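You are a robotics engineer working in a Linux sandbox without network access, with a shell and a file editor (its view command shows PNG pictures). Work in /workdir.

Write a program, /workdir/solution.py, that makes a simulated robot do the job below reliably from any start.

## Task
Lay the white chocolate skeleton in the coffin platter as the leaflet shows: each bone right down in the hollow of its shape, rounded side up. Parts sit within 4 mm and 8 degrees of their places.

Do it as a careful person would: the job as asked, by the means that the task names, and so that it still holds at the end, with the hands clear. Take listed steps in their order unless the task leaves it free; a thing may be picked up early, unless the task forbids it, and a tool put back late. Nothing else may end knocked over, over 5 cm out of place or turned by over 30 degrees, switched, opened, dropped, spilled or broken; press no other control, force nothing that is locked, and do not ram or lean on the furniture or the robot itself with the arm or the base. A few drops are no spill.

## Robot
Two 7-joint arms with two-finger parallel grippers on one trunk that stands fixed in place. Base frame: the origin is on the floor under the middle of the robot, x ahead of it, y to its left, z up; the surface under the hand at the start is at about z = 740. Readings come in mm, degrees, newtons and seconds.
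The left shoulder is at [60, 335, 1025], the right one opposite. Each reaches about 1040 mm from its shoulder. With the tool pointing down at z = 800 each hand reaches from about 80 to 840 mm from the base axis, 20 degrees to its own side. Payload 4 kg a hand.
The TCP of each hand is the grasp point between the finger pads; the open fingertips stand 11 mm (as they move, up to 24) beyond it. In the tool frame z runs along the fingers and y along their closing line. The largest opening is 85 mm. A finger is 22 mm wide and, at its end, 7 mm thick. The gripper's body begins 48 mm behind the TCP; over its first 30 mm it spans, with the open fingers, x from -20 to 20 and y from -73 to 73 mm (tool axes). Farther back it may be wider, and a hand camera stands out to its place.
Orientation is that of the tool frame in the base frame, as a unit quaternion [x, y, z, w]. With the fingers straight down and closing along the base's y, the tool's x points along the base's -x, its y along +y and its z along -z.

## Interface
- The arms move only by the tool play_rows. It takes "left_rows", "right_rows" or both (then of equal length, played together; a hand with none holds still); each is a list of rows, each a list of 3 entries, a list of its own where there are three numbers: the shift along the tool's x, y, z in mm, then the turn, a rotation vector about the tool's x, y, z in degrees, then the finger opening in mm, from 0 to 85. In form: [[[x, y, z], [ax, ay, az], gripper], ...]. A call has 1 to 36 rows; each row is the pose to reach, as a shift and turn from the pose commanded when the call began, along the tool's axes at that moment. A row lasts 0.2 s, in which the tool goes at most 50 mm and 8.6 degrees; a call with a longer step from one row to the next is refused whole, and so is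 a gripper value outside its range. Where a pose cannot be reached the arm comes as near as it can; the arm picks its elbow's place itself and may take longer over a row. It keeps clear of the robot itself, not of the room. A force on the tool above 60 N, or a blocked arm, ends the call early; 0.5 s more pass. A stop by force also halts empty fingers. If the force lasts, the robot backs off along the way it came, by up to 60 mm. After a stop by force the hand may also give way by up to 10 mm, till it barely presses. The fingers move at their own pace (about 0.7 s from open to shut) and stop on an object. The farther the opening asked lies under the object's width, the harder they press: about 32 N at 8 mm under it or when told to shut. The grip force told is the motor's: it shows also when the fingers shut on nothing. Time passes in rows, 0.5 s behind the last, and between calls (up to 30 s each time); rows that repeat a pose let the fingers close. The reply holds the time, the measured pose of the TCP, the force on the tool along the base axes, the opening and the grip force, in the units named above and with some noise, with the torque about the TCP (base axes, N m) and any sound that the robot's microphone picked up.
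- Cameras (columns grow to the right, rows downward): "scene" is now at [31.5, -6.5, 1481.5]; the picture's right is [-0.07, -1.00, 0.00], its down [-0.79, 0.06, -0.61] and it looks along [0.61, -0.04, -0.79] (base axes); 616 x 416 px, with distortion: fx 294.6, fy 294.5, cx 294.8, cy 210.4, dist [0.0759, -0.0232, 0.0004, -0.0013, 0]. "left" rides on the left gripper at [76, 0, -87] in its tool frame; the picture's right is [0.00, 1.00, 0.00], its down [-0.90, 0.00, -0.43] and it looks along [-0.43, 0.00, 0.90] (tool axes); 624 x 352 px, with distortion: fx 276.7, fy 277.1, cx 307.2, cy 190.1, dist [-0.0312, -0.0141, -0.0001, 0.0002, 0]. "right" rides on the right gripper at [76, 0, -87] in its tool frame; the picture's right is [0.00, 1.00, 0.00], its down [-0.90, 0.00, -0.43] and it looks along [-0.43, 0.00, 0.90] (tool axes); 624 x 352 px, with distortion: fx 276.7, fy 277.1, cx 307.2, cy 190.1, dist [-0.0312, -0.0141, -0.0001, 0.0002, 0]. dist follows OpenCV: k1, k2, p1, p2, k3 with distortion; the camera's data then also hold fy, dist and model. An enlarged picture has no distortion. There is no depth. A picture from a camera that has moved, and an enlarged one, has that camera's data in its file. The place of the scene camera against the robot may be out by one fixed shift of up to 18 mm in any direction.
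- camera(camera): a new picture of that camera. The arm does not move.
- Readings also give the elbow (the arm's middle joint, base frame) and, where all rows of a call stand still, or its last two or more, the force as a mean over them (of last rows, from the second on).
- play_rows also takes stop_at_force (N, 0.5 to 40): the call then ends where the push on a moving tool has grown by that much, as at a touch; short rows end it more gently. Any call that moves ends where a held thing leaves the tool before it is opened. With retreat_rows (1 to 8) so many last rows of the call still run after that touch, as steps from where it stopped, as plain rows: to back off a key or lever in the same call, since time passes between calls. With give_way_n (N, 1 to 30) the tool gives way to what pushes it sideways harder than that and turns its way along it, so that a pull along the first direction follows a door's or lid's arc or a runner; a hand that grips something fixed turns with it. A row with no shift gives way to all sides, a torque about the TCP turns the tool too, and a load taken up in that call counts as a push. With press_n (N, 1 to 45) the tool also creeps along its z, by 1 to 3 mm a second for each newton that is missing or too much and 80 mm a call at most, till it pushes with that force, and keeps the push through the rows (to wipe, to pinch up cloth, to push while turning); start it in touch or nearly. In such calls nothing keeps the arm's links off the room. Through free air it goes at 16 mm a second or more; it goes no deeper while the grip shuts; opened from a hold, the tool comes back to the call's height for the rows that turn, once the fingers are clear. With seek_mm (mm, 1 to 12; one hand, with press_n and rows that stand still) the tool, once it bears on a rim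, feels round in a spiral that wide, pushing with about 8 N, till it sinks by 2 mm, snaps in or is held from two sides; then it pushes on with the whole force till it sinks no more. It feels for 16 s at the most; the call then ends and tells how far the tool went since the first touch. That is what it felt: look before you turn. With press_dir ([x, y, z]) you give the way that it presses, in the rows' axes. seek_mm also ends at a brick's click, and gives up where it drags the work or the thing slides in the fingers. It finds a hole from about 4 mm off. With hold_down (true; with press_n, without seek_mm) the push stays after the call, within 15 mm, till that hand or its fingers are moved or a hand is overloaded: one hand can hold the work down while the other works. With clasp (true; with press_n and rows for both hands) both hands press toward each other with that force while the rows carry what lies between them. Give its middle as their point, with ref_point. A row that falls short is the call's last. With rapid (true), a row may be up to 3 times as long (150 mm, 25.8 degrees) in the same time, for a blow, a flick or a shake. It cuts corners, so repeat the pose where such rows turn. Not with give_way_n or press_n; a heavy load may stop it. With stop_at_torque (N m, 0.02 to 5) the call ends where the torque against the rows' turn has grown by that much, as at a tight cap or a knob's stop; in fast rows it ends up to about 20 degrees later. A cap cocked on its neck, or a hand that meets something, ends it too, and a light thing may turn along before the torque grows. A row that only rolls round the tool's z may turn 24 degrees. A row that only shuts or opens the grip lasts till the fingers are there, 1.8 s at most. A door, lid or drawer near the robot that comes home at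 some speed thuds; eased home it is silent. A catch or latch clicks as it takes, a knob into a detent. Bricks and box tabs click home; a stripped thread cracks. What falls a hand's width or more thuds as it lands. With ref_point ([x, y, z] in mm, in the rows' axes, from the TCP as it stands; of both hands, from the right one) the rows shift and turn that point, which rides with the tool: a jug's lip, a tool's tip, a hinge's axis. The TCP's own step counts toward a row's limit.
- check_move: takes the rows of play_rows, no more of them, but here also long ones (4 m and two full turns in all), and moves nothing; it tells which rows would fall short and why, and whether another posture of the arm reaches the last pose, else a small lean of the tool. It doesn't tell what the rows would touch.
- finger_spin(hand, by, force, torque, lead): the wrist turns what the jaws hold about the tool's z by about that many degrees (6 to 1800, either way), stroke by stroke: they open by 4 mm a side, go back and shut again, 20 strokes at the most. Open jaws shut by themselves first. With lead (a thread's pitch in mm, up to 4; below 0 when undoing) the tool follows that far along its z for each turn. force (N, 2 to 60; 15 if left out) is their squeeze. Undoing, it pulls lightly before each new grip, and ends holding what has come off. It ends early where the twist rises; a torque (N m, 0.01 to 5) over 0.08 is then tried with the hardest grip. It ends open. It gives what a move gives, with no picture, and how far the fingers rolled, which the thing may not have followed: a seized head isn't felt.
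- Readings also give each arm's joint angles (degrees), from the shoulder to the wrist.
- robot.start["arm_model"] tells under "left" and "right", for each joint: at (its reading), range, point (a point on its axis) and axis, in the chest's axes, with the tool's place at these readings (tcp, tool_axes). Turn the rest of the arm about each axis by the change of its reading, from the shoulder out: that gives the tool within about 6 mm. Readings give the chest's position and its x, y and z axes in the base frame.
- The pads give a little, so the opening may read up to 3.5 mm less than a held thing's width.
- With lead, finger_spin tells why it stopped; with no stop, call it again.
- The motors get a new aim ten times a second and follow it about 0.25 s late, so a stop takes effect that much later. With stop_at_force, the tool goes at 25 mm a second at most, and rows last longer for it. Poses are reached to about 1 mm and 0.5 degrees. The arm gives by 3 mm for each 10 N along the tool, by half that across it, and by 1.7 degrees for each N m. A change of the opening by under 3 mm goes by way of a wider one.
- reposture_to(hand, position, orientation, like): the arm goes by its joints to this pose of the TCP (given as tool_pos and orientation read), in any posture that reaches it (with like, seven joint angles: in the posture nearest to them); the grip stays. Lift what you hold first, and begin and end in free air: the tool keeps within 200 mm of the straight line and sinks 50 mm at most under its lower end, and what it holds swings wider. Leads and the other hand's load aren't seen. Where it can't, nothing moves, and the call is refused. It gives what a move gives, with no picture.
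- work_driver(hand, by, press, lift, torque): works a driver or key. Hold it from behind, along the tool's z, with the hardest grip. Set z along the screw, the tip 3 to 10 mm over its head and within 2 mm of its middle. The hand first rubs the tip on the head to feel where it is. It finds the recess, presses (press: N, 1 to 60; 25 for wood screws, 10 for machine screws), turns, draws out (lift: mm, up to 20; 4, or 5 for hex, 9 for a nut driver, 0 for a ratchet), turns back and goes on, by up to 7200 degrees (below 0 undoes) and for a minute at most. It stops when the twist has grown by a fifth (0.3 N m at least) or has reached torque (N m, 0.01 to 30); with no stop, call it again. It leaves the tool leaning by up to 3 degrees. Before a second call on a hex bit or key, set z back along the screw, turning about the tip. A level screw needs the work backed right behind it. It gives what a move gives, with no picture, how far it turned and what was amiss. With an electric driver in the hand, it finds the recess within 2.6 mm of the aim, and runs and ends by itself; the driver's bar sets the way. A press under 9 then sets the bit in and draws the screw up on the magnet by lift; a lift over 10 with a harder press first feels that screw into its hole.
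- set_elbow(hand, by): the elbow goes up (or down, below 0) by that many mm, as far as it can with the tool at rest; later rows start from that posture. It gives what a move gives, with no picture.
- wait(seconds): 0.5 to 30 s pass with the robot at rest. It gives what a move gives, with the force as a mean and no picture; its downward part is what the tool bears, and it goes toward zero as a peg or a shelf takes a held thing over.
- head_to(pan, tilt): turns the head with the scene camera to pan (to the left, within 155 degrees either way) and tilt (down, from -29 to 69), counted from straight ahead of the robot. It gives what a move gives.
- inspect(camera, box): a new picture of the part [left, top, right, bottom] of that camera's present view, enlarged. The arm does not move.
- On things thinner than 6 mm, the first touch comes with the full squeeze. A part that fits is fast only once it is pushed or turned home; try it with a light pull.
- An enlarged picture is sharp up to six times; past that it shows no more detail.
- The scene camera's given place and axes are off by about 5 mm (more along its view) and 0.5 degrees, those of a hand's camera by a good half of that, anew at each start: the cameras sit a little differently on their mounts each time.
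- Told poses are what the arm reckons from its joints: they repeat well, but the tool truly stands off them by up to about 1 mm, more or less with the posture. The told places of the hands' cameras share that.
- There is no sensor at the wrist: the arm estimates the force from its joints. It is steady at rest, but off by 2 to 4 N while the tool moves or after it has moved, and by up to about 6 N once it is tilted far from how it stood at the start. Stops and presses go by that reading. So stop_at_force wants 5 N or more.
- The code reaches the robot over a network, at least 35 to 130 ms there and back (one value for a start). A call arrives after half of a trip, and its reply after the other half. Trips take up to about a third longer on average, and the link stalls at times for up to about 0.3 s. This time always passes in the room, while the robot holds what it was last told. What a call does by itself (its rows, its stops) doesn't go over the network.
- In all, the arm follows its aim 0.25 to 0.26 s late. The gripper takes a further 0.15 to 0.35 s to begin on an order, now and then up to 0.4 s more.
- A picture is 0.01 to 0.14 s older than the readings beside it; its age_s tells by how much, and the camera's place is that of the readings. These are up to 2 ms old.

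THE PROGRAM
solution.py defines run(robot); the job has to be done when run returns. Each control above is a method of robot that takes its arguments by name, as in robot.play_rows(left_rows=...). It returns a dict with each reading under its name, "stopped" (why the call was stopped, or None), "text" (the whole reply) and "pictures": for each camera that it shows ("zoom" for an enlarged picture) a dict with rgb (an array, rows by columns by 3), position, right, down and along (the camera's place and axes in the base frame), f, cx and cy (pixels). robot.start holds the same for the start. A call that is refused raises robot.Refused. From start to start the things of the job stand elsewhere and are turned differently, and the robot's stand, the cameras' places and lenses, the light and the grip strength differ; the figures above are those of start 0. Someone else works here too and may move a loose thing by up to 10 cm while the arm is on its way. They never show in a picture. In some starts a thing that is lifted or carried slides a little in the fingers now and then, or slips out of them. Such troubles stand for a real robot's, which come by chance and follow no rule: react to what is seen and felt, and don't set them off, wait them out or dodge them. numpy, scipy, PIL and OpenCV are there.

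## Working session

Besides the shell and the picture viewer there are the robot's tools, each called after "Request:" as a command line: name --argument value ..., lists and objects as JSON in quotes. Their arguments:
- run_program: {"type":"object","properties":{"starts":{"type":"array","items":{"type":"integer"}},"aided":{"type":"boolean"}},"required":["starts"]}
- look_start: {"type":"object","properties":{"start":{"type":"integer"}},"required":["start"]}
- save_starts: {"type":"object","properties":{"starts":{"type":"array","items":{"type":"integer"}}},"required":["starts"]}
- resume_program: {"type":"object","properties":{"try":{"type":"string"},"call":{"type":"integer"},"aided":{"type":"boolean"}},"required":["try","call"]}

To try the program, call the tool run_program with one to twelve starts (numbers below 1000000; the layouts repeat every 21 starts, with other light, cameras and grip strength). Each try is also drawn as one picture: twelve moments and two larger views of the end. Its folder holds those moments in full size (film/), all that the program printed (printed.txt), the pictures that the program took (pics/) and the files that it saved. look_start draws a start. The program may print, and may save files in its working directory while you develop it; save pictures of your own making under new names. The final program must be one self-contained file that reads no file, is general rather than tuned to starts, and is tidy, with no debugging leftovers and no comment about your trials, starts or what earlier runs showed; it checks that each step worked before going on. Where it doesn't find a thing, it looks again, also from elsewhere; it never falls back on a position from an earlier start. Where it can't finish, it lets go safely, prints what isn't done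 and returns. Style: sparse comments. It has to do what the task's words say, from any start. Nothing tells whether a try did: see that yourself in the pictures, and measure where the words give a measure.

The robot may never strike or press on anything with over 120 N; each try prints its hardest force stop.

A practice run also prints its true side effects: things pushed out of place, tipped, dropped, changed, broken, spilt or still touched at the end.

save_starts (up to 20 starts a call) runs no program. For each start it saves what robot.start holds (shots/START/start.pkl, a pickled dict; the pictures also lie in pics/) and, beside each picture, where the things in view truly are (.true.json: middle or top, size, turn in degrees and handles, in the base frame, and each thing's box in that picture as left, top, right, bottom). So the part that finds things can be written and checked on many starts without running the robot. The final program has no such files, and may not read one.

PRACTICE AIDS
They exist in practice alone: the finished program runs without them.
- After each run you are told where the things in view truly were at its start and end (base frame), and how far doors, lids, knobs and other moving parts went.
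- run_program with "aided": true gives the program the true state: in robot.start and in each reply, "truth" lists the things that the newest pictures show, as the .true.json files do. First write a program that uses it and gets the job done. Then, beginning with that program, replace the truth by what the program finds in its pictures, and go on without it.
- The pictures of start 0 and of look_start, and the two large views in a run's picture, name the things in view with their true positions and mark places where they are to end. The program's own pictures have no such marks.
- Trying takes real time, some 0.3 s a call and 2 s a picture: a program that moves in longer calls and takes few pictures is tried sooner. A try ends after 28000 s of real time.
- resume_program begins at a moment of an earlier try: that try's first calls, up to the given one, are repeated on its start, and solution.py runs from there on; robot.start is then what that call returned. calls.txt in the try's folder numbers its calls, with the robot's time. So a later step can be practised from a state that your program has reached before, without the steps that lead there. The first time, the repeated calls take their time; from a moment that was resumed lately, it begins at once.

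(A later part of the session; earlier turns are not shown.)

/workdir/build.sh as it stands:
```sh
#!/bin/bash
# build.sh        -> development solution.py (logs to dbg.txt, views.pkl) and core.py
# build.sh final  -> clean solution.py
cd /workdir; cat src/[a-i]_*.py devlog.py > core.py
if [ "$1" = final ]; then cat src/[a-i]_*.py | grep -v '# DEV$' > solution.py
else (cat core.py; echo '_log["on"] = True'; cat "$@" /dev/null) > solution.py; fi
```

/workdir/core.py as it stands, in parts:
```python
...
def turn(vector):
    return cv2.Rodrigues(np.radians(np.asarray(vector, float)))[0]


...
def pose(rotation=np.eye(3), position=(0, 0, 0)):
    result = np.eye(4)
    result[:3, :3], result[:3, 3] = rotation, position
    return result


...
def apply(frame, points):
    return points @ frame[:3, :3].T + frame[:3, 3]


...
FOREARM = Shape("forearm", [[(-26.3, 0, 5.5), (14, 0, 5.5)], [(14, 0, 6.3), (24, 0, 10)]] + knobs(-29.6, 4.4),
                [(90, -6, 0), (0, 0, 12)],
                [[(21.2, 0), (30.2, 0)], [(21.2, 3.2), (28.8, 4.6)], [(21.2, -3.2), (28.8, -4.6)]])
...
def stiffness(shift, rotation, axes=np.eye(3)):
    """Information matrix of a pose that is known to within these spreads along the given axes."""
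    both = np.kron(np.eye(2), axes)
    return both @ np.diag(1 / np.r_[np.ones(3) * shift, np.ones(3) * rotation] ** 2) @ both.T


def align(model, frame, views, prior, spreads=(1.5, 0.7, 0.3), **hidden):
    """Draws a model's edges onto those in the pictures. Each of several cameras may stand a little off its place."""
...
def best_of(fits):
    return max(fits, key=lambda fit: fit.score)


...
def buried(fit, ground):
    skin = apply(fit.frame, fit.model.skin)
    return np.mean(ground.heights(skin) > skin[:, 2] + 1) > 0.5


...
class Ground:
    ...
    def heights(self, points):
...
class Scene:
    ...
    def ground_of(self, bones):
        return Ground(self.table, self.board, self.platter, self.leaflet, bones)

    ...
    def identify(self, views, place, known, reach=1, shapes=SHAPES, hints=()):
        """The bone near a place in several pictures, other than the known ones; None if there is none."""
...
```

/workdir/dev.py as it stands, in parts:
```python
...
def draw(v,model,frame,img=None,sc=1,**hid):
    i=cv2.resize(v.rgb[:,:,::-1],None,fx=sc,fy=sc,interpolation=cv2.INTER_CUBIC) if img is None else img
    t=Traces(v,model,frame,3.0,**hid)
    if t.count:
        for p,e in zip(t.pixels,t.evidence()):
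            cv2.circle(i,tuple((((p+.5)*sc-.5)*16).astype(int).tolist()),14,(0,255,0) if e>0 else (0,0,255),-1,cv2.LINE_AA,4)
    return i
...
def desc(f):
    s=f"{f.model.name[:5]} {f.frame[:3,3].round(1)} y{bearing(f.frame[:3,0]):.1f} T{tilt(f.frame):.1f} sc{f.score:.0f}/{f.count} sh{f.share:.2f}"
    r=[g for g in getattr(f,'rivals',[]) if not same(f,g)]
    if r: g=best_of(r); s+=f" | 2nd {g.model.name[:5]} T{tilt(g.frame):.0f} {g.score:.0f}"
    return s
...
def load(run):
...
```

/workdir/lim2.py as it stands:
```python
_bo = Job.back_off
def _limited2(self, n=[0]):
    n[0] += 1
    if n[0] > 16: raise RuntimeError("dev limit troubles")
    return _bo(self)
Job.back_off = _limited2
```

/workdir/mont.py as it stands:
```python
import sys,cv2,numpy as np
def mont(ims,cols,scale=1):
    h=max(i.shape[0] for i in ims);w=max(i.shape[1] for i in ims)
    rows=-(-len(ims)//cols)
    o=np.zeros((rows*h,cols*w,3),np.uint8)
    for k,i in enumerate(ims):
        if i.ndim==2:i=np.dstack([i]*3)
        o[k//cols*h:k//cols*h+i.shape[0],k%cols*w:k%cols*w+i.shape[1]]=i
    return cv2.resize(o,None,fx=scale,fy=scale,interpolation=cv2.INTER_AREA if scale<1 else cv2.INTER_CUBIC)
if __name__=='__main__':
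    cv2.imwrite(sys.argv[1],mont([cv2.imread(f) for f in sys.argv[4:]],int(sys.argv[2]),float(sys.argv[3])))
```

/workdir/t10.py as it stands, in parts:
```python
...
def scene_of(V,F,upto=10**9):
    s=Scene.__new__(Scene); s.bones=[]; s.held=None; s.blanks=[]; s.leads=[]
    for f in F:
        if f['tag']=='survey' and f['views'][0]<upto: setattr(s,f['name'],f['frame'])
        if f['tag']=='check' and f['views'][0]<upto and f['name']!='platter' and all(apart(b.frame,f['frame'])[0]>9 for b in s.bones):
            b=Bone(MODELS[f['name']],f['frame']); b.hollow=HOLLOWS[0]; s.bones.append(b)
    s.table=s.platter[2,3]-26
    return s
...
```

```bash
cd /workdir; cat src/b_shapes.py src/e_survey.py
```

```text
# ---------------------------------------------------------------- shapes of the kit

HALF = 8.0  # half a bone's thickness; a bone's frame is at its middle, z through the rounded side
PROFILE = [(-8, 1.15), (-6, 0), (5.5, 0), (6.45, 0.2), (7.25, 0.8), (7.8, 1.65), (8, 2.7)]  # height, inset
PLATTER_HEIGHT, HOLLOW_DEPTH, HOLLOW_PLAY, BOARD_HEIGHT = 14.0, 6.0, 1.1, 12.0
PLATTER_OUTLINE = np.array([(-183, 42), (-183, -42), (-100, -88), (183, -54), (183, 54), (-100, 88)], float)
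BOARD_OUTLINE = np.array([(-390, -165), (390, -165), (390, 165), (-390, 165)], float)
LEAFLET_OUTLINE = np.array([(0, -211), (300, -211), (300, 211), (0, 211)], float)
LEAFLET_LEAN = turn(-60 * Y)
OUTLINE, MARK, CREASE, RIM, BORDER, WOOD, PAPER = range(7)  # kinds of edge


def mirrored(points):
    return list(points) + [(p[0], -p[1], *p[2:]) for p in points if p[1]]


def rounded(circles, grow=0.0):
    """Anticlockwise polygon round a set of circles (x, y, radius)."""
    circles = np.array(circles, float)
    step = np.pi / (24 if circles[:, 2].max() > 9 else 12)
    around = np.arange(step / 2, 2 * np.pi, step)
    ways = np.column_stack([np.cos(around), np.sin(around)])
    outer = circles[np.argmax(ways @ circles[:, :2].T + circles[:, 2], axis=1)]
    return outer[:, :2] + (outer[:, 2:] + grow) * ways / np.cos(step / 2)


def sides(polygon):
    along = np.roll(polygon, -1, axis=0) - polygon
    length = np.maximum(np.hypot(along[:, 0], along[:, 1]), 1e-9)
    return length, along[:, 1::-1] * [1, -1] / length[:, None]


def outside(polygon, points):
    """How far points lie outside a convex polygon (below 0: inside)."""
    normals = sides(polygon)[1]
    return (points[..., :2] @ normals.T - (polygon[:, :2] * normals).sum(1)).max(-1)


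def boundary(polygons, spacing):
    """Points and outward normals round a union of convex polygons; further columns ride along."""
    points, normals = [], []
    for polygon in polygons:
        length, normal = sides(polygon)
        ends = np.cumsum(length)
        count = max(4, round(ends[-1] / spacing))
        at = (np.arange(count) + 0.5) * ends[-1] / count
        side = np.searchsorted(ends, at)
        rest = ((ends[side] - at) / length[side])[:, None]
        point = rest * polygon[side] + (1 - rest) * polygon[(side + 1) % len(polygon)]
        free = np.ones(count, bool)
        for other in polygons:
            if other is not polygon:
                free &= outside(other, point) > -0.01 * spacing
        points.append(point[free])
        normals.append(normal[side][free])
    return np.vstack(points), np.vstack(normals)


def stroke(a, b, half_width=0.95):
    a, b = np.array(a, float), np.array(b, float)
    side = unit(b - a)[::-1] * [1, -1] * half_width
    return np.array([a + side, b + side, b - side, a - side])


def flat_edges(polygons, z, spacing):
    points, normals = boundary(polygons, spacing)
    return lifted(points, z), lifted(normals[:, ::-1] * [-1, 1], 0)


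def seen_flat(points, tangents, to_camera, kind, from_below=False):
    """Edges as a camera sees them: model points, normals in the picture, kinds."""
    q, t = apply(to_camera, points), tangents @ to_camera[:3, :3].T
    along = unit(t[:, :2] - q[:, :2] * t[:, 2:] / q[:, 2:])
    return points, along[:, ::-1] * ([1, -1] if from_below else [-1, 1]), np.full(len(points), kind)


def joined(parts):
    return [np.concatenate(column) for column in zip(*parts)]


class Grip:
    """Two opposite faces to hold a bone by. Only a firm grip is good enough for setting it into its hollow."""

    def __init__(self, shape, closing, faces, cost, firm):
        self.closing, self.faces, self.cost, self.firm = closing, faces, cost, firm
        span = faces[0].mean(0) - faces[1].mean(0)
        self.middle, self.width, self.skew = faces[1].mean(0) + span / 2, round(span @ closing, 1), angle(span, closing)
        self.bulges = shape.skin[np.abs((shape.skin - self.middle) @ closing) > self.width / 2 + 0.7]


class Shape:
    def __init__(self, name, pieces, grips, lines=(), dots=(), reversible=False):
        self.name, self.pieces, self.reversible = name, pieces, reversible
        self.twins = [np.eye(4), pose(turn(180 * Z))][:1 + reversible]
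        self.solids = [np.vstack([lifted(rounded(piece, -inset), z) for z, inset in PROFILE]) for piece in pieces]
        self.corners = np.vstack(self.solids)
        self.radius = np.linalg.norm(self.corners, axis=1).max()
        self.crease = flat_edges(self.outline(-PROFILE[0][1]), -HALF, 1.2)
        marks = [stroke(a, b) for line in lines for a, b in zip(line, line[1:])] + [rounded([dot]) for dot in dots]
        self.marks = flat_edges(marks, HALF + 0.3, 1.6) if marks else None
        wall = boundary(self.outline(), 3.0)[0]
        self.skin = np.vstack([lifted(wall, z) for z in (-6, 0, 6.5)])
        self.core = lifted(boundary(self.outline(-3), 3.0)[0], 0)
        ends = wall[:, 0].min() + 5, wall[:, 0].max() - 5
        spare = [self.wall_grip(heading, 0, 15, 99, False) for heading in range(15, 180, 15) if heading != 90]
        spare += [self.wall_grip(90, x, 12, 6, False) for x in ends if len(pieces) > 3]
        spare += [self.flat_grip(0.8 * x, 6, False) for x in ends]
        self.grips = [self.wall_grip(*grip) for grip in grips] + [self.flat_grip(0, 0, True)]
        self.grips += [grip for grip in spare if grip.skew < 22]

    def wall_grip(self, heading, at, cost, within=9.5, firm=True):
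        closing = turn(heading * Z)[:, 0]
        wall = lifted(boundary(self.outline(), 0.6)[0], 0)
        wall = wall[np.abs(wall @ np.cross(closing, Z) - at) < within]
        lines = [wall[out > out.max() - 0.08] for out in (wall @ closing, -wall @ closing)]
        faces = [np.vstack([line + z * Z for z in np.arange(-5.5, 5.6, 0.5)]) for line in lines]
        return Grip(self, closing, faces, cost, firm)

    def flat_grip(self, at, cost, firm):
        patch = np.array(list(itertools.product(at + np.arange(-4, 5), np.arange(-5.5, 5.6, 0.5))))
        return Grip(self, Z, [lifted(patch, HALF), lifted(patch, -HALF)], cost, firm)

    def outline(self, grow=0.0):
        return [rounded(piece, grow) for piece in self.pieces]

    def edges(self, to_camera, spacing=1.2):
        hulls = []
        for solid in self.solids:
            q = apply(to_camera, solid)
            flat = q[:, :2] * (to_camera[2, 3] / q[:, 2:])
            order = cv2.convexHull((flat - flat[0]).astype(np.float32), returnPoints=False)[:, 0]
            hulls.append(np.hstack([flat[order], solid[order]]))
        points, normals = boundary(hulls, spacing)
        parts = [(points[:, 2:], normals, np.full(len(points), OUTLINE))]
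        eye = inverse(to_camera)[:3, 3]
        if self.marks and unit(eye - HALF * Z)[2] > 0.25:
            parts.append(seen_flat(*self.marks, to_camera, MARK))
        if unit(eye + HALF * Z)[2] < -0.15:
            crease = seen_flat(*self.crease, to_camera, CREASE, from_below=True)
            q = apply(to_camera, crease[0])
            flat = q[:, :2] * (to_camera[2, 3] / q[:, 2:])
            inner = np.min([outside(hull, flat) for hull in hulls], axis=0) < -0.6
            parts.append([column[inner] for column in crease])
        return joined(parts)

    def lowest(self, frame):
        return apply(frame, self.corners)[:, 2].min()


def knobs(x, radius):
    return [[(x, 0.8 * radius, radius)], [(x, -0.8 * radius, radius)]]


def long_bone(name, length, shaft, knob, lines=()):
    end = length / 2 - knob
    pieces = [[(3.3 - end, 0, shaft / 2), (end - 3.3, 0, shaft / 2)]] + knobs(end, knob) + knobs(-end, knob)
    return Shape(name, pieces, [(90, 0, 0), (0, 0, 12)], lines, reversible=True)


# Each has its convex pieces, its firm grips (heading, place, cost) and the dark marks on its rounded side.
SKULL = Shape("skull", [[(-3.5, 0, 22)], mirrored([(10, 8, 5), (20.5, 8, 5)])],
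              [(90, -3.5, 3), (0, 0, 0)],
              [[(14, y), (20.5, y)] for y in (-5, 0, 5)] + [[(16.5, -8), (17.5, 0), (16.5, 8)]],
              mirrored([(-3.5, 9, 5.2), (7, 0, 2.1)]))
RIBS = Shape("rib cage", [mirrored([(-14, 10.2, 11), (4.5, 13, 13), (17, 7, 8)])],
             [(90, 4.5, 8), (0, 0, 0)],
             [[(x, 3.5 * s), (x + 0.5, 11 * s), (x + 4, y * s)]
              for x, y in ((-18, 17), (-9, 20), (0, 21), (9, 18)) for s in (-1, 1)])
PELVIS = Shape("pelvis", [[(-2, 12, 13)], [(-2, -12, 13)], mirrored([(-5, 6, 6), (9, 6, 6)])],
               [(90, -2, 6), (0, 0, 0)], dots=mirrored([(0, 12, 3.7)]))
SPINE = Shape("spine", [[(x, 0, 7.5)] for x in (-9, 0, 9)], [(90, 0, 0), (0, 0, 12)],
              [[(x, -3.4), (x, 3.4)] for x in (-4.5, 4.5)], reversible=True)
UPPER_ARM = long_bone("upper arm bone", 44, 11, 4.6)
FOREARM = Shape("forearm", [[(-26.3, 0, 5.5), (14, 0, 5.5)], [(14, 0, 6.3), (24, 0, 10)]] + knobs(-29.6, 4.4),
                [(90, -6, 0), (0, 0, 12)],
                [[(21.2, 0), (30.2, 0)], [(21.2, 3.2), (28.8, 4.6)], [(21.2, -3.2), (28.8, -4.6)]])
THIGH = long_bone("thigh bone", 64, 12, 5.6)
SHIN = long_bone("shin bone", 54, 12, 4.8, [[(-14, 0), (14, 0)]])
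FOOT = Shape("foot", [[(-9, 0, 6), (5.5, 0, 9.5)]], [(0, 0, 0), (90, 5.5, 3)],
             [[(4.5, 0), (11, 0)], [(4.5, 2.6), (11, 3.6)], [(4.5, -2.6), (11, -3.6)]])
SHAPES = [SKULL, RIBS, PELVIS, SPINE, UPPER_ARM, FOREARM, THIGH, SHIN, FOOT]


class Hollow:
    def __init__(self, step, shape, x, y, yaw=0):
        self.step, self.shape = step, shape
        self.seat = pose(turn(Z * yaw), (x, y, HALF - HOLLOW_DEPTH))  # the platter's frame is on its top face
        points, tangents = flat_edges(shape.outline(HOLLOW_PLAY), HOLLOW_DEPTH - HALF, 2.0)
        self.rim = apply(self.seat, points), tangents @ self.seat[:3, :3].T


# The first number is the step of the leaflet.
HOLLOWS = [Hollow(2, RIBS, -86, 0), Hollow(2, SKULL, -142.5, 0), Hollow(3, PELVIS, -2, 0), Hollow(3, SPINE, -39.5, 0)]
HOLLOWS += [Hollow(step, shape, x, side * y, side * yaw)
            for step, shape, x, y, yaw in [(4, UPPER_ARM, -84, 53, 0), (4, FOREARM, -22, 55, 0), (5, THIGH, 51, 19, 0),
                                           (5, SHIN, 116, 19, 0), (6, FOOT, 159, 22.5, 90)] for side in (1, -1)]


class Flat:
    """A model whose edges all lie in its top face."""

    def __init__(self, parts):
        self.parts = parts

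    def edges(self, to_camera):
        return joined([seen_flat(*part, to_camera, kind) for kind, part in self.parts.items()])


PLATTER = Flat({RIM: joined([hollow.rim for hollow in HOLLOWS]), BORDER: flat_edges([PLATTER_OUTLINE], 0, 3.0)})
BOARD = Flat({WOOD: flat_edges([BOARD_OUTLINE - np.sign(BOARD_OUTLINE)], 0, 5.0)})
LEAFLET = Flat({PAPER: flat_edges([LEAFLET_OUTLINE], 0, 5.0)})


def fingertip(opening):
    """How far the fingertips stand beyond the TCP; the fingers swing on links."""
    return np.sqrt(57.15 ** 2 - (opening / 2 - 5.5) ** 2) - 32.75


def finger_boxes(opening):
    """Both fingers as boxes (low corner, high corner) in the tool frame, from the tips back."""
    gap, tip = opening / 2, fingertip(opening)
    finger = [((-11, gap, tip - 6), (11, gap + 7, tip)),
              ((-11, gap, tip - 18), (11, gap + 12, tip - 6)),
              ((-11, gap, tip - 42), (11, gap + 14, tip - 18)),
              ((-19, gap + 2, -80), (19, max(gap + 34, 64), tip - 42))]
    boxes = []
    for low, high in finger:
        boxes += [(low, high), ((low[0], -high[1], low[2]), (high[0], -low[1], high[2]))]
    return np.array(boxes, float)


# ---------------------------------------------------------------- finding things on the table

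def sweep(view, channel, outline, start, span, yaws):
    """Level shift and turn of a flat outline that has the most of a colour just inside it, and that contrast."""
    points, normals = boundary([outline], sides(outline)[0].sum() / 64)
    radius = np.linalg.norm(outline, axis=1).max()
    frame, contrast = start, 0.0
    for step in (16, 8, 4, 2):
        ticks = np.arange(-span, span + 1, step)
        shifts = lifted(np.array(list(itertools.product(ticks, ticks))), 0)
        band, yaw_step = normals * max(0.75 * step, 5), np.degrees(step / radius)
        trials = []
        for yaw in np.arange(-yaws, yaws + 1e-6, yaw_step):
            turned = nudged(frame, np.r_[0, 0, 0, 0, 0, yaw])
            inner, outer = (channels(view.sample(view.project(apply(turned, lifted(ring, 0)) + shifts[:, None])))[channel]
                            for ring in (points - band, points + band))
            scores = np.clip(inner - outer, -0.3, 0.3).mean(1) / 0.3
            trials.append((scores.max(), shifted(turned, shifts[scores.argmax()])))
        contrast, frame = max(trials, key=lambda trial: trial[0])
        span, yaws = 1.5 * step, 1.5 * yaw_step
    return frame, contrast


def purple_patches(view):
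    """Pixels of each purple patch, the largest first."""
    purple = channels(view.log)[2]
    labels, count = ndimage.label(purple > np.median(purple) + 0.25)
    return sorted((np.argwhere(labels == label)[:, ::-1] for label in range(1, count + 1)), key=len, reverse=True)


def find_platter(view, level):
    found = [sweep(view, 2, PLATTER_OUTLINE, pose(position=view.on_level(patch, level).mean(0)), 64, 180)
             for patch in purple_patches(view)[:3]]
    frame, contrast = max(found, key=lambda pair: pair[1], default=(None, 0))
    return frame if contrast > 0.65 else None


def find_board(view, platter):
    frame, contrast = sweep(view, 1, BOARD_OUTLINE, shifted(platter, -PLATTER_HEIGHT * Z), 224, 90)
    note('board contrast', contrast)  # DEV
    return frame if contrast > 0.3 else None


def find_leaflet(view, platter, table):
    prints = [patch for patch in purple_patches(view) if len(patch) > 5 and
              outside(PLATTER_OUTLINE, apply(inverse(platter), view.on_level(patch, platter[2, 3]))).min() > 20]
    if not prints:
        return None
    middle = view.on_level(np.median(np.vstack(prints), axis=0)[None], table + 130)[0]
    frame, contrast = sweep(view, 0, LEAFLET_OUTLINE, pose(LEAFLET_LEAN, middle - (75, 0, 130)), 176, 45)
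    return frame if contrast > 0.45 else None


def pale_spots(view, board, platter, covers, margin):
    """For each spot near the board that is paler than its surroundings, its points at about a bone's height."""
    half = BOARD_OUTLINE.max(0) + margin
    xs, ys = np.meshgrid(np.arange(-half[0], half[0], 2.0), np.arange(-half[1], half[1], 2.0))
    points = apply(board, np.dstack([xs, ys, np.full(xs.shape, 4.0)]))
    blue, _, purple = channels(view.sample(view.project(points)))
    body = apply(platter, np.vstack([lifted(PLATTER_OUTLINE, z) for z in (0, -PLATTER_HEIGHT)]))
    shown = view.shows(points, covers)
    dark = shown & ~view.shows(points, [body])
    ring = ndimage.binary_dilation(dark, iterations=12) & ~dark & shown
    even = np.where(dark | ~shown, np.median(blue[ring] if ring.any() else blue), blue)
    ground = cv2.medianBlur(np.clip((even - 2.7) * 85, 0, 255).astype(np.uint8), 55) / 85 + 2.7
    ground = np.maximum(ground, ndimage.grey_opening(even, size=(33, 33)))
    pale = ndimage.binary_closing((blue - ground > 0.18) & (purple < np.median(purple) + 0.1) & shown, iterations=2)
    labels, count = ndimage.label(ndimage.binary_opening(pale, np.ones((3, 3))))
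    return [points[labels == label] for label in range(1, count + 1)]


def box_points(low, high, spacing):
    ticks = [np.linspace(a, b, int(np.ceil((b - a) / spacing)) + 1) for a, b in zip(low, high)]
    points = np.array(list(itertools.product(*ticks)))
    return points[(np.isclose(points, low) | np.isclose(points, high)).any(1)]


@functools.cache
def hand_points(opening):
    """Points all over the fingers, the gripper's body, the cameras and the wrist, in the tool frame."""
    body = [((-38, -45, -140), (38, 45, -70)), ((-46, -46, -300), (46, 46, -140)), ((-64, -22, -135), (-38, 22, -80)),
            ((58, -18, -112), (97, 18, -76)), ((40, -48, -180), (82, 48, -130))]
    spacings = [3.7, 3.7, 4.5, 4.5, 8, 8, 14, 14] + [26] * len(body)
    return np.vstack([box_points(*box, spacing) for box, spacing in zip([*finger_boxes(opening), *body], spacings)])


class Ground:
    """All that a hand must keep clear of: upright prisms on the table, and the leaflet."""

    def __init__(self, table, board, platter, leaflet, bones):
        self.table, self.leaflet, self.bones, self.prisms = table, leaflet, bones, []
        self.add(apply(board, lifted(BOARD_OUTLINE, 0)), 1.5)
        self.add(apply(platter, lifted(PLATTER_OUTLINE, 0)), 1.5)
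        for bone in bones:
            for solid in bone.shape.solids:
                self.add(apply(bone.frame, solid), 0.5 if bone.hollow else 2.5)
        self.circles = np.array([prism[0] for prism in self.prisms])
        self.top = max(platter[2, 3] + 2 * HALF - HOLLOW_DEPTH, *(prism[3] for prism in self.prisms))

    def add(self, points, margin):
        middle = points[:, :2].mean(0)
        polygon = cv2.convexHull((points[:, :2] - middle).round(2).astype(np.float32))[:, 0] + middle
        normals = sides(polygon)[1]
        circle = *middle, np.linalg.norm(polygon - middle, axis=1).max() + margin
        self.prisms.append((circle, normals.T, (polygon * normals).sum(1) + margin, points[:, 2].max()))

    def heights(self, points):
        heights = np.full(len(points), self.table)
        middle = points[:, :2].mean(0)
        radius = np.linalg.norm(points[:, :2] - middle, axis=1).max()
        for index in np.flatnonzero(np.linalg.norm(self.circles[:, :2] - middle, axis=1) < self.circles[:, 2] + radius):
            _, normals, limits, top = self.prisms[index]
            heights[(points[:, :2] @ normals < limits).all(1) & (heights < top)] = top
        return heights

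    def clearance(self, points):
        if self.leaflet is not None:
            local = apply(inverse(self.leaflet), points)
            margin = np.clip(0.13 * local[:, 0], 4, 15)
            if ((local[:, 2] < margin) & (outside(LEAFLET_OUTLINE, local) < margin)).any():
                return -np.inf
        low = points[points[:, 2] < max(self.table + 65, points[:, 2].min() + 1)]
        return (low[:, 2] - self.heights(low)).min()
```

```bash
cd /workdir; cat ed.py t10.py t12.py odd.py show.py; for r in runs/014_*; do grep -B3 "no free way" $r/dbg.txt | grep -v "REFUSED check" | cut -c1-150 | head -8; done; df -h . | tail -1
```

```text
def sub(path, *pairs):
    p='/workdir/src/'+path; s=open(p).read()
    for old,new in zip(pairs[::2],pairs[1::2]):
        if isinstance(old,tuple):
            a=s.index(old[0]); b=s.index(old[1],a+1) if old[1] else len(s); s=s[:a]+new+s[b:]
        else:
            assert s.count(old)==1,(s.count(old),old); s=s.replace(old,new)
    open(p,'w').write(s)
from dev import *
def scene_of(V,F,upto=10**9):
    s=Scene.__new__(Scene); s.bones=[]; s.held=None; s.blanks=[]; s.leads=[]
    for f in F:
        if f['tag']=='survey' and f['views'][0]<upto: setattr(s,f['name'],f['frame'])
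        if f['tag']=='check' and f['views'][0]<upto and f['name']!='platter' and all(apart(b.frame,f['frame'])[0]>9 for b in s.bones):
            b=Bone(MODELS[f['name']],f['frame']); b.hollow=HOLLOWS[0]; s.bones.append(b)
    s.table=s.platter[2,3]-26
    return s
if __name__=='__main__':
  import sys,core
  rng=np.random.default_rng(0)
  for run in sys.argv[1:]:
    V,F=load(run); false=[]; sh=[]
    for f in F:
        if f['tag']=='examine' and f['name']!='board':
            s=scene_of(V,F,f['views'][0]); vs=[V[n] for n in f['views']]; s.bones=[b for b in s.bones if apart(b.frame,f['frame'])[0]>9]
            t=min([t for t in vs[0].truth if 'choc' in t['name']],key=lambda t:np.linalg.norm(t['centre']-f['frame'][:3,3]))
            g=s.identify(vs,f['frame'][:3,3]+rng.uniform(-4,4,3))
            if g: sh.append(round(float(g.share),2))
            if not g or g.share<.85 or abs(tilt(g.frame)-t['tilt'])>3 or g.model.name not in t['name']: print(f['views'],g and desc(g),g and round(side_vote(g,vs),1),t['name'],t['centre'],t['tilt'])
            p=f['frame'][:3,3]+vs[0].tool[:3,1]*65*rng.choice([-1,1])
            if min(np.linalg.norm(t['centre']-p) for t in vs[0].truth)>45: g=recognise(vs,p); false.append((round(float(g.share),2),round(g.score)))
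    print(run,sorted(sh),'false',sorted(false)[-6:])
# identify test on all recorded examine sets: t12.py SEED SPREAD RUN...
from t10 import *
import sys,core
seed=int(sys.argv[1]); spread=float(sys.argv[2])
last={}
def kf(tag,fit,views,**m): last[tag]=fit
core.keep_fit=kf
for run in sys.argv[3:]:
    rng=np.random.default_rng(seed)
    V,F=load(run); seen=set(); ev=[]; t0=time.time(); n=0; false=[]
    for f in F:
        if f['tag']=='examine' and f['name']!='board' and f['views'][0] not in seen:
            seen.add(f['views'][0]); vs=[V[k] for k in f['views'][:3]]
            T=[t for t in vs[0].truth if 'choc' in t['name']]
            t=min(T,key=lambda t:np.linalg.norm(t['centre']-f['frame'][:3,3])); c=np.array(t['centre'])
            if np.linalg.norm(c-f['frame'][:3,3])>35 or c[2]==768: continue
            s=scene_of(V,F,f['views'][0]); n+=1
            g=s.identify(vs,c+rng.uniform(-1,1,3)*[spread,spread,spread/2],s.bones); r=last['recognise']
            ev.append(round(r.score/max(r.count,1),2))
            if not g or ev[-1]<.45 or abs(tilt(g.frame)-t['tilt'])>3 or g.model.name not in t['name'] or np.abs(g.frame[:3,3]-c).max()>2.5: print(' ',f['views'],g and round(tilt(g.frame)),desc(r),g and round(side_vote(g,vs),1),t['name'][10:],t['centre'],t['yaw'],t['tilt'],flush=True)
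            if g and n%3==0 and sorted(np.linalg.norm(u['centre']-c) for u in T+[{'centre':np.zeros(3)}])[1]>75:
                s.identify(vs,c,s.bones+[Bone(g.model,g.frame)]); r=last['recognise']; false.append((round(r.score/max(r.count,1),2),r.count))
    print(run,n,round((time.time()-t0)/n,1),'s',[float(x) for x in sorted(ev)[:8]],'false',[(float(a),b) for a,b in sorted(false)[-3:]],flush=True)
# odd.py RUNGLOB... : noteworthy log lines
import sys,re,glob,numpy as np
def arr(l,k):
    m=re.search(k+r' \[([^\]]*)\]',l); return np.array(m.group(1).split(),float)
for g in sys.argv[1:]:
  for d in sorted(glob.glob('runs/'+g)):
    print('==',d)
    for l in open(d+'/dbg.txt'):
        l=re.sub(r' +',' ',l.rstrip()).replace('[ ','['); w=l.split(); show=False
        if len(w)<3: continue
        if w[2]=='FIT':
            tag=w[3]; sh=float(re.search(r'share ([\d.]+)',l).group(1)); sc=float(re.search(r'score (-?\d+)',l).group(1))
            if ' board ' in l: show=tag=='survey' and sh<.6
            elif tag=='recognise': show=sh<.75
            elif tag=='examine':
                vote=float(re.search(r'vote (-?[\d.]+)',l).group(1)) if 'vote' in l and ('upper' in l or 'thigh' in l) else 9
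                m=re.search(r'2nd (-?\d+)',l); t=float(re.search(r'tilt ([\d.]+)',l).group(1))
                show=vote<2 or sh<.8 or (m and float(m.group(1))>.85*sc) or 'WRONG' in l or ('TRUE' in l and abs(t-float(w[-1]))>5)
            elif tag=='pregrasp': show=sh<.65 or np.abs(arr(l,'step')).max()>1.5
            elif tag=='held': show=sh<.72 or np.abs(arr(l,'step')/[1,1,1,2,2,2]).max()>1.6; held=sc; hs=show
            elif tag=='slid': show=hs or sc>held*1.15+5
            elif tag=='hover': show=sh<.85 or np.abs(arr(l,'step')).max()>2.2
            elif tag=='check': show=sh<.85 or ('seat' in l and np.abs(arr(l,'seat')/[1.6,1.6,1.2,3,3,4]).max()>1)
            elif tag in('calibrate','survey'): show=sh<.8
        elif 'play' in w[3:4]:
            show=not l.endswith('None []')
            if show: l=' '.join(w[:14])+' ...'+l[l.find('stopped') if 'stopped' in l else -90:][:90]
        elif w[2] in('unwind','TROUBLE','REFUSED','Traceback') or 'Error' in l: show=True
        if show: print(l[:int(230)])
# show.py RUN COLS SCALE view numbers... : pictures with all fits drawn
from dev import *
import sys
V,F=load(sys.argv[1]); ims=[]
for n in sys.argv[4:]:
    raw=n.endswith('r'); n=int(n.rstrip('r'))
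    i=np.ascontiguousarray(V[n].rgb[:,:,::-1])
    for f in F:
        if n in f['views'] and f['tag']!='slid' and not raw: i=draw(V[n],MODELS[f['name']],f['frame'],i)
    ims.append(label(i,str(n)))
cv2.imwrite('pics/show.png',mont(ims,int(sys.argv[2]),float(sys.argv[3])))
536 c407 TROUBLE no free way for the arm
--
776 c609 TROUBLE no free way for the arm
532 c390 TROUBLE no free way for the arm
518 c402 TROUBLE no free way for the arm
761 c538 TROUBLE no free way for the arm
4080 c2549 TROUBLE no free way for the arm
816 c588 TROUBLE no free way for the arm
/dev/vda        252G  4.9G   77G   7% /
```

```bash
cd /workdir; for r in runs/014_*; do echo $r; grep -v "REFUSED check" $r/dbg.txt | grep -B2 "no free way" | cut -c1-190; done
```

```text
runs/014_start24
530 c401 right play 4 [ 773.85 -283.22  805.86] [-0.15  0.22 -0.16  0.03 -0.04 -0.05] [ 11.4  72.5  29.2  26.2 -23.   83.2 -77.8] [-0.1  0.6  0.5] 12.0 20.0 517.1 None []
534 c403 right play 27 [718.53 -46.4  814.64] [-0.53 -0.   -0.34  0.1   0.09 -0.21] [21.8 70.   3.  28.3 -7.7 80.1 70.2] [0.2 0.3 1.4] 12.0 19.9 523.1 None []
536 c407 TROUBLE no free way for the arm
--
768 c599 right play 4 [427.83  -6.4  793.24] [ 0.17 -0.    0.26 -0.06 -0.3  -0.04] [ 59.5  44.2  29.   97.5 -28.   45.4 -77.5] [0.7 0.8 0. ] 12.0 20.1 755.1 None []
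772 c601 right play 25 [ 718.53 -109.5   813.96] [ 0.47  0.6   0.14 -0.    0.   -0.13] [16.5 67.5 -7.3 34.5  6.8 78.3 69.1] [ 0.8 -0.2 -0.5] 12.0 19.8 760.7 None []
776 c609 TROUBLE no free way for the arm
runs/014_start29
525 c380 right play 4 [ 729.28 -400.65  794.76] [ 0.52 -0.05 -0.16  0.04  0.14 -0.18] [-10.1  70.7 -18.4  32.6  18.1  83.3   3.7] [ 1.5 -1.   0.4] 10.8 15.4 458.7 None []
528 c382 right play 19 [704.08  32.82 815.45] [-0.78  0.58  0.35  0.33  0.18  0.17] [  27.5   71.1   -2.5   26.    -0.8   77.6 -117.7] [ 0.5  0.6 -0.6] 10.8 14.6 463.1 None []
532 c390 TROUBLE no free way for the arm
runs/014_start31
511 c396 right play 4 [ 717.54 -189.11  805.  ] [ 0.16 -0.39 -0.4  -0.21 -0.07  0.02] [ 20.9  64.   26.6  46.7 -24.6  73.3 -92.9] [-0.8 -1.   0.7] 12.0 16.4 487.9 None []
516 c398 right play 28 [629.88   4.85 813.74] [ 0.22 -0.85  0.16 -0.01 -0.   -0.03] [27.2 60.9 -8.6 49.5  8.  70.  55.9] [ 0.5 -0.6 -0.3] 12.0 17.2 494.2 None []
518 c402 TROUBLE no free way for the arm
runs/014_start33
754 c528 right play 4 [ 783.59 -285.67  805.74] [-0.19  0.07 -0.14  0.1   0.04  0.01] [  8.8  71.7  18.2  26.6 -13.3  80.1 124.9] [ 2.9  0.  -0.6] 12.1 16.6 683.9 None []
757 c530 right play 10 [668.73 -93.   814.44] [ 0.37  0.3  -0.14 -0.1  -0.08 -0.06] [ 32.7  62.1  26.3  49.5 -19.1  73.6  76.4] [0.3 0.5 0.2] 12.1 17.0 686.5 None []
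761 c538 TROUBLE no free way for the arm
runs/014_start39
4071 c2539 left play 4 [582.78  26.45 803.85] [ 0.42 -0.35  0.05  0.03  0.09  0.09] [ 36.   53.3  12.5  68.5 -11.6  59.4  11.1] [1.  0.6 0.2] 29.6 24.9 3732.2 None []
4075 c2541 left play 11 [ 458.45 -190.78  812.5 ] [ 0.05 -0.42 -0.2   0.   -0.   -0.25] [ 61.1  60.6  23.   52.4 -21.2  70.4 -48.6] [ 0.7 -0.3  0.9] 29.6 25.1 3735.2 None []
4080 c2549 TROUBLE no free way for the arm
runs/014_start5
809 c582 right play 4 [430.9   -4.45 793.96] [ 0.4   0.35 -0.16  0.04  0.    0.09] [ 51.3  45.5  17.9  90.3 -17.1  51.9   3.7] [ 0.6  1.  -1.2] 12.0 29.0 773.2 None []
814 c584 right play 22 [719.6  -46.52 814.69] [ 0.2  -0.18  0.01  0.04 -0.    0.01] [  29.3   72.    40.5   28.6  -43.2   84.7 -100.7] [-0.1 -0.3 -0.5] 12.0 28.8 778.2 None []
816 c588 TROUBLE no free way for the arm
```

```bash
cd /workdir; cat dev.py; grep -E "FIT (recognise|examine) \[(1[01][0-9]|12[0-9])," runs/014_start39/dbg.txt | cut -c1-220; python3 show.py 014_start39 3 0.8 110r 109r 111r 119r 118r 120r
```

```text
import pickle,cv2,numpy as np
from mont import mont
from explib import Rz
def proj(p,P):
    M=np.array([p['right'],p['down'],p['along']]); q=(P-p['position'])@M.T
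    x=q[...,0]/q[...,2]; y=q[...,1]/q[...,2]
    if 'dist' in p:
        k1,k2,p1,p2,k3=p['dist']; r=x*x+y*y; g=1+k1*r+k2*r*r+k3*r**3
        x,y=x*g+2*p1*x*y+p2*(r+2*x*x),y*g+p1*(r+2*y*y)+2*p2*x*y
    return np.stack([p['cx']+p['f']*x,p['cy']+p.get('fy',p['f'])*y],-1)
def rect(p,c,yaw,hx,hy,s):
    X,Y=np.meshgrid(np.arange(-hx*s,hx*s+1)/s,-np.arange(-hy*s,hy*s+1)/s)
    P=np.stack([X,Y,0*X],-1)@Rz(yaw).T+c
    return cv2.remap(p['rgb'][:,:,::-1],proj(p,P).astype('f4'),None,cv2.INTER_CUBIC)
def grid(i,hx,hy,s,st=5):
    o=i.copy()
    for x in range(-(hx//st)*st,hx+1,st): cv2.line(o,((x+hx)*s,0),((x+hx)*s,9999),(255,0,0) if x==0 else (0,160,0),1)
    for x in range(-(hy//st)*st,hy+1,st): cv2.line(o,(0,(x+hy)*s),(9999,(x+hy)*s),(255,0,0) if x==0 else (0,160,0),1)
    return cv2.addWeighted(i,.65,o,.35,0)
from core import *
BY={'chocolate '+s.name:s for s in SHAPES}
def draw(v,model,frame,img=None,sc=1,**hid):
    i=cv2.resize(v.rgb[:,:,::-1],None,fx=sc,fy=sc,interpolation=cv2.INTER_CUBIC) if img is None else img
    t=Traces(v,model,frame,3.0,**hid)
    if t.count:
        for p,e in zip(t.pixels,t.evidence()):
            cv2.circle(i,tuple((((p+.5)*sc-.5)*16).astype(int).tolist()),14,(0,255,0) if e>0 else (0,0,255),-1,cv2.LINE_AA,4)
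    return i
def label(i,s):
    i=np.ascontiguousarray(i); cv2.putText(i,s,(4,16),0,.55,(0,0,0),3); cv2.putText(i,s,(4,16),0,.55,(255,255,0),1); return i
np.set_printoptions(precision=2,suppress=True,linewidth=160)
import time
def tp(st,h): return pose(Rotation.from_quat(st[h+'_orientation']).as_matrix(),st[h+'_tool_pos'])
def tilt(F): return angle(F[:3,2],Z)
def same(f,g): return f.model is g.model and min(apart(f.frame,g.frame@t)[1] for t in g.model.twins)<40
def desc(f):
    s=f"{f.model.name[:5]} {f.frame[:3,3].round(1)} y{bearing(f.frame[:3,0]):.1f} T{tilt(f.frame):.1f} sc{f.score:.0f}/{f.count} sh{f.share:.2f}"
    r=[g for g in getattr(f,'rivals',[]) if not same(f,g)]
    if r: g=best_of(r); s+=f" | 2nd {g.model.name[:5]} T{tilt(g.frame):.0f} {g.score:.0f}"
    return s
MODELS={s.name:s for s in SHAPES}; MODELS.update(platter=PLATTER,board=BOARD,leaflet=LEAFLET)
class Lazy:
    def __init__(s,raw): s.raw=raw; s.c={}
    def __len__(s): return len(s.raw)
    def __getitem__(s,k):
        if k not in s.c:
            if len(s.c)>40: s.c.clear()
            v=View.__new__(View); v.__dict__.update(s.raw[k]); v.rgb=cv2.imdecode(v.png,1)
            v.log=np.log(cv2.GaussianBlur(v.rgb.astype(np.float32),(0,0),0.7)+15); s.c[k]=v
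        return s.c[k]
def load(run):
    import glob
    V,F=[],[]
    with open(glob.glob(f'/workdir/runs/{run}')[0]+'/views.pkl','rb') as f:
        while True:
            try: k,d=pickle.load(f)
            except EOFError: break
            (V if k=='view' else F).append(d)
    return Lazy(V),F
def crop(v,frame,rad,size=400,model=None,aspect=1.0):
    c=v.project(frame[None,:3,3])[0]; r=rad*v.focal/((frame[:3,3]-v.eye)@v.frame[:3,2]); k=size/2/r
    M=np.array([[k,0,size/2-k*c[0]],[0,k,size*aspect/2-k*c[1]]])
    i=cv2.warpAffine(v.rgb[:,:,::-1],M,(size,int(size*aspect)),flags=cv2.INTER_CUBIC)
    if model is not None:
        t=Traces(v,model,frame,3.0)
        if t.count:
            for p,e in zip(t.pixels,t.evidence()): cv2.circle(i,tuple(((M@np.r_[p,1])*16).astype(int).tolist()),18,(0,255,0) if e>0 else (0,0,255),-1,cv2.LINE_AA,4)
    return i
469 c333 FIT recognise [100, 99, 101] forearm [ 603.4 -321.3  760. ] yaw 1.9 tilt 0.5 score 557/561 share 0.96 2nd 210 | TRUE ok [ 0.4  1.7 -0. ] 2.0 0
469 c333 FIT examine [100, 99, 101] forearm [ 603.4 -321.3  760. ] yaw 2.0 tilt 0.0 score 554/560 share 0.96 vote 11.36 | TRUE ok [0.4 1.7 0. ] 2.0 0
520 c363 FIT recognise [110, 109, 111] forearm [704.7 -99.  775. ] yaw -156.9 tilt 85.4 score 110/512 share 0.65 2nd 155 | TRUE ok [-0.3  2.  -2. ] -157.0 134
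547 c380 FIT recognise [119, 118, 120] thigh bone [706.8 -98.6 776.7] yaw 22.8 tilt 40.8 score 122/316 share 0.72 2nd 44 | TRUE WRONG chocolate forearm [ 1.8  2.4 -0.3] -157.0 134
547 c380 FIT examine [119, 118, 120] thigh bone [706.9 -98.8 776.3] yaw 22.8 tilt 139.0 score 25/516 share 0.55 vote 0.97 | TRUE WRONG chocolate forearm [ 1.9  2.2 -0.7] -157.0 134
557 c386 FIT recognise [119, 118, 120, 122, 121] thigh bone [706.8 -98.6 776.9] yaw 22.9 tilt 42.4 score 178/620 share 0.67 2nd 78 | TRUE WRONG chocolate forearm [ 1.8  2.4 -0.1] -157.0 134
557 c386 FIT examine [119, 118, 120, 122, 121] thigh bone [706.9 -98.8 776.6] yaw 22.9 tilt 137.7 score -69/974 share 0.51 vote 4.77 | TRUE WRONG chocolate forearm [ 1.9  2.2 -0.4] -157.0 134
574 c395 FIT recognise [124, 123, 125] forearm [843.3  16.4 754.2] yaw -88.9 tilt 168.1 score 30/802 share 0.59 2nd 5 | TRUE WRONG chocolate skull [ 88.3 150.4 -13.8] -173.0 0
593 c404 FIT recognise [127, 128, 126] forearm [ 874.  -285.4  784. ] yaw -86.5 tilt 72.6 score -102/391 share 0.47 2nd -18 | TRUE WRONG chocolate thigh bone [ 40.  147.6  29. ] -139.0 15
```

View /workdir/pics/show.png

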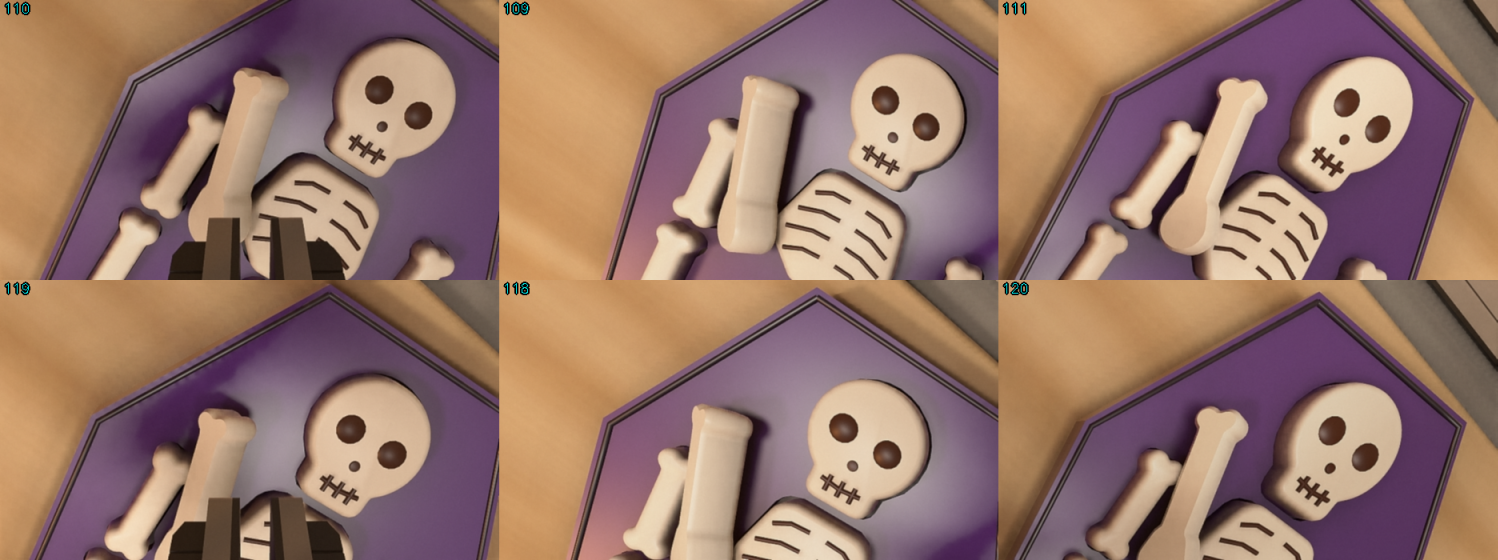

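```bash
cd /workdir; ./build.sh lim2.py; cat > t13.py <<'E'
from t10 import *
import core
V,F=load('014_start39')
last={}
def kf(tag,fit,views,**m): last[tag]=fit
core.keep_fit=kf
for ns in ([110,109,111],[119,118,120],[119,118,120,122,121]):
    s=scene_of(V,F,ns[0]); vs=[V[n] for n in ns]
    g=s.identify(vs,np.array([706,-100,777.]),s.bones); r=last['recognise']; gr=s.ground_of(s.bones)
    print(ns, g and desc(g))
    for f in sorted(r.rivals,key=lambda f:-f.score)[:7]:
        skin=apply(f.frame,f.model.skin); d=gr.heights(skin)-skin[:,2]
        print('   ',desc(f),buried(f,gr),np.mean(d>1).round(2))
E
python3 t13.py
```

```text
[110, 109, 111] None
    upper [715.7 -94.4 774.4] y-157.4 T86.3 sc99/367 sh0.66 False 0.02
    upper [715.7 -94.4 774.4] y-157.4 T86.2 sc98/367 sh0.66 False 0.02
    upper [715.7 -94.4 774.4] y-157.4 T86.3 sc97/366 sh0.66 | 2nd shin  T87 79 False 0.02
    upper [715.7 -94.4 774.4] y-157.4 T86.3 sc97/366 sh0.66 False 0.02
    shin  [711.1 -96.3 774.3] y-157.3 T86.9 sc79/446 sh0.61 False 0.04
    shin  [711.1 -96.3 774.3] y-157.2 T86.9 sc78/446 sh0.61 False 0.04
    shin  [711.1 -96.3 774.3] y-157.3 T86.9 sc77/446 sh0.61 False 0.04
[119, 118, 120] None
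    shin  [674.6 -67.  760.2] y14.1 T59.8 sc30/66 sh0.76 True 0.71
    shin  [676.6 -66.9 760.9] y13.1 T60.0 sc27/66 sh0.70 True 0.67
    forea [703.5 -96.6 771.5] y-157.6 T169.9 sc23/397 sh0.55 False 0.2
    forea [703.4 -96.5 771.2] y-157.9 T170.7 sc20/379 sh0.53 | 2nd shin  T60 30 False 0.23
    forea [703.5 -96.6 771.2] y-157.8 T170.6 sc20/380 sh0.52 False 0.23
    forea [703.4 -96.5 771.2] y-157.9 T170.7 sc20/378 sh0.53 False 0.22
    forea [675.4 -67.5 760.8] y16.0 T64.5 sc18/87 sh0.66 True 0.68
[119, 118, 120, 122, 121] None
    forea [678.5 -67.  761.6] y-169.8 T63.2 sc33/242 sh0.57 True 0.61
    shin  [710.8 -95.9 773.9] y22.7 T87.3 sc20/764 sh0.52 False 0.04
    shin  [710.8 -95.9 773.9] y22.8 T87.2 sc16/764 sh0.52 | 2nd forea T63 33 False 0.04
    shin  [676.5 -66.6 760.4] y13.4 T60.2 sc14/103 sh0.56 True 0.7
    forea [678.7 -67.  761.9] y12.0 T62.4 sc12/247 sh0.55 True 0.65
    forea [679.3 -67.3 762.6] y12.3 T62.8 sc-3/264 sh0.53 True 0.62
    foot [728.8 -72.3 759.7] y164.5 T78.6 sc-24/110 sh0.40 True 0.67
```

```bash
cd /workdir; cat > t14.py <<'E'
from t10 import *
import core
V,F=load('014_start39')
ims=[]
for ns in ([110,109,111],[119,118,120,122,121]):
    s=scene_of(V,F,ns[0]); vs=[V[n] for n in ns]; gr=s.ground_of(s.bones)
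    fits=[]
    for roll in range(0,360,30):
      for spin in (0,180):
        fr=pose(turn((-157+spin)*Z)@turn(roll*X),(705.5,-99.5,777))
        fits.append(align(FOREARM,fr,vs,stiffness(10,12),(1.5,.8,.4,.3),platter=s.platter)); fits[-1].tag=(roll,spin)
    for f in sorted(fits,key=lambda f:-f.score)[:6]:
        skin=apply(f.frame,f.model.skin); d=gr.heights(skin)-skin[:,2]
        print('   ',f.tag,desc(f),buried(f,gr),np.mean(d>1).round(2))
    f=best_of(fits); ims+=[draw(v,FOREARM,f.frame) for v in vs[-3:]]
cv2.imwrite('pics/show.png',mont(ims,3,.9))
E
python3 t14.py
```

```text
    (210, 0) forea [705.  -99.5 776.9] y-157.2 T133.3 sc520/614 sh0.92 False 0.0
    (240, 0) forea [705.  -99.5 776.9] y-157.2 T133.2 sc520/614 sh0.92 False 0.0
    (30, 0) forea [704.9 -99.2 777.3] y-157.2 T46.0 sc338/500 sh0.80 False 0.0
    (60, 0) forea [704.9 -99.2 777.3] y-157.2 T46.1 sc338/501 sh0.80 False 0.0
    (270, 0) forea [704.8 -99.1 775.3] y-156.7 T86.4 sc124/512 sh0.65 False 0.01
    (300, 0) forea [704.9 -99.4 776.3] y-157.2 T77.6 sc50/509 sh0.58 False 0.04
    (240, 0) forea [705.1 -99.5 776.9] y-157.2 T133.3 sc681/945 sh0.86 False 0.0
    (210, 0) forea [705.1 -99.5 776.9] y-157.2 T133.3 sc681/945 sh0.86 False 0.0
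    (60, 0) forea [705.  -99.3 777.2] y-157.1 T45.4 sc511/700 sh0.84 False 0.0
    (30, 0) forea [705.  -99.3 777.3] y-157.1 T45.0 sc508/700 sh0.84 False 0.0
    (270, 0) forea [704.7 -99.1 775.5] y-157.1 T86.2 sc91/766 sh0.61 False 0.01
    (300, 0) forea [705.  -99.5 776.7] y-157.1 T75.8 sc1/758 sh0.56 False 0.02
```

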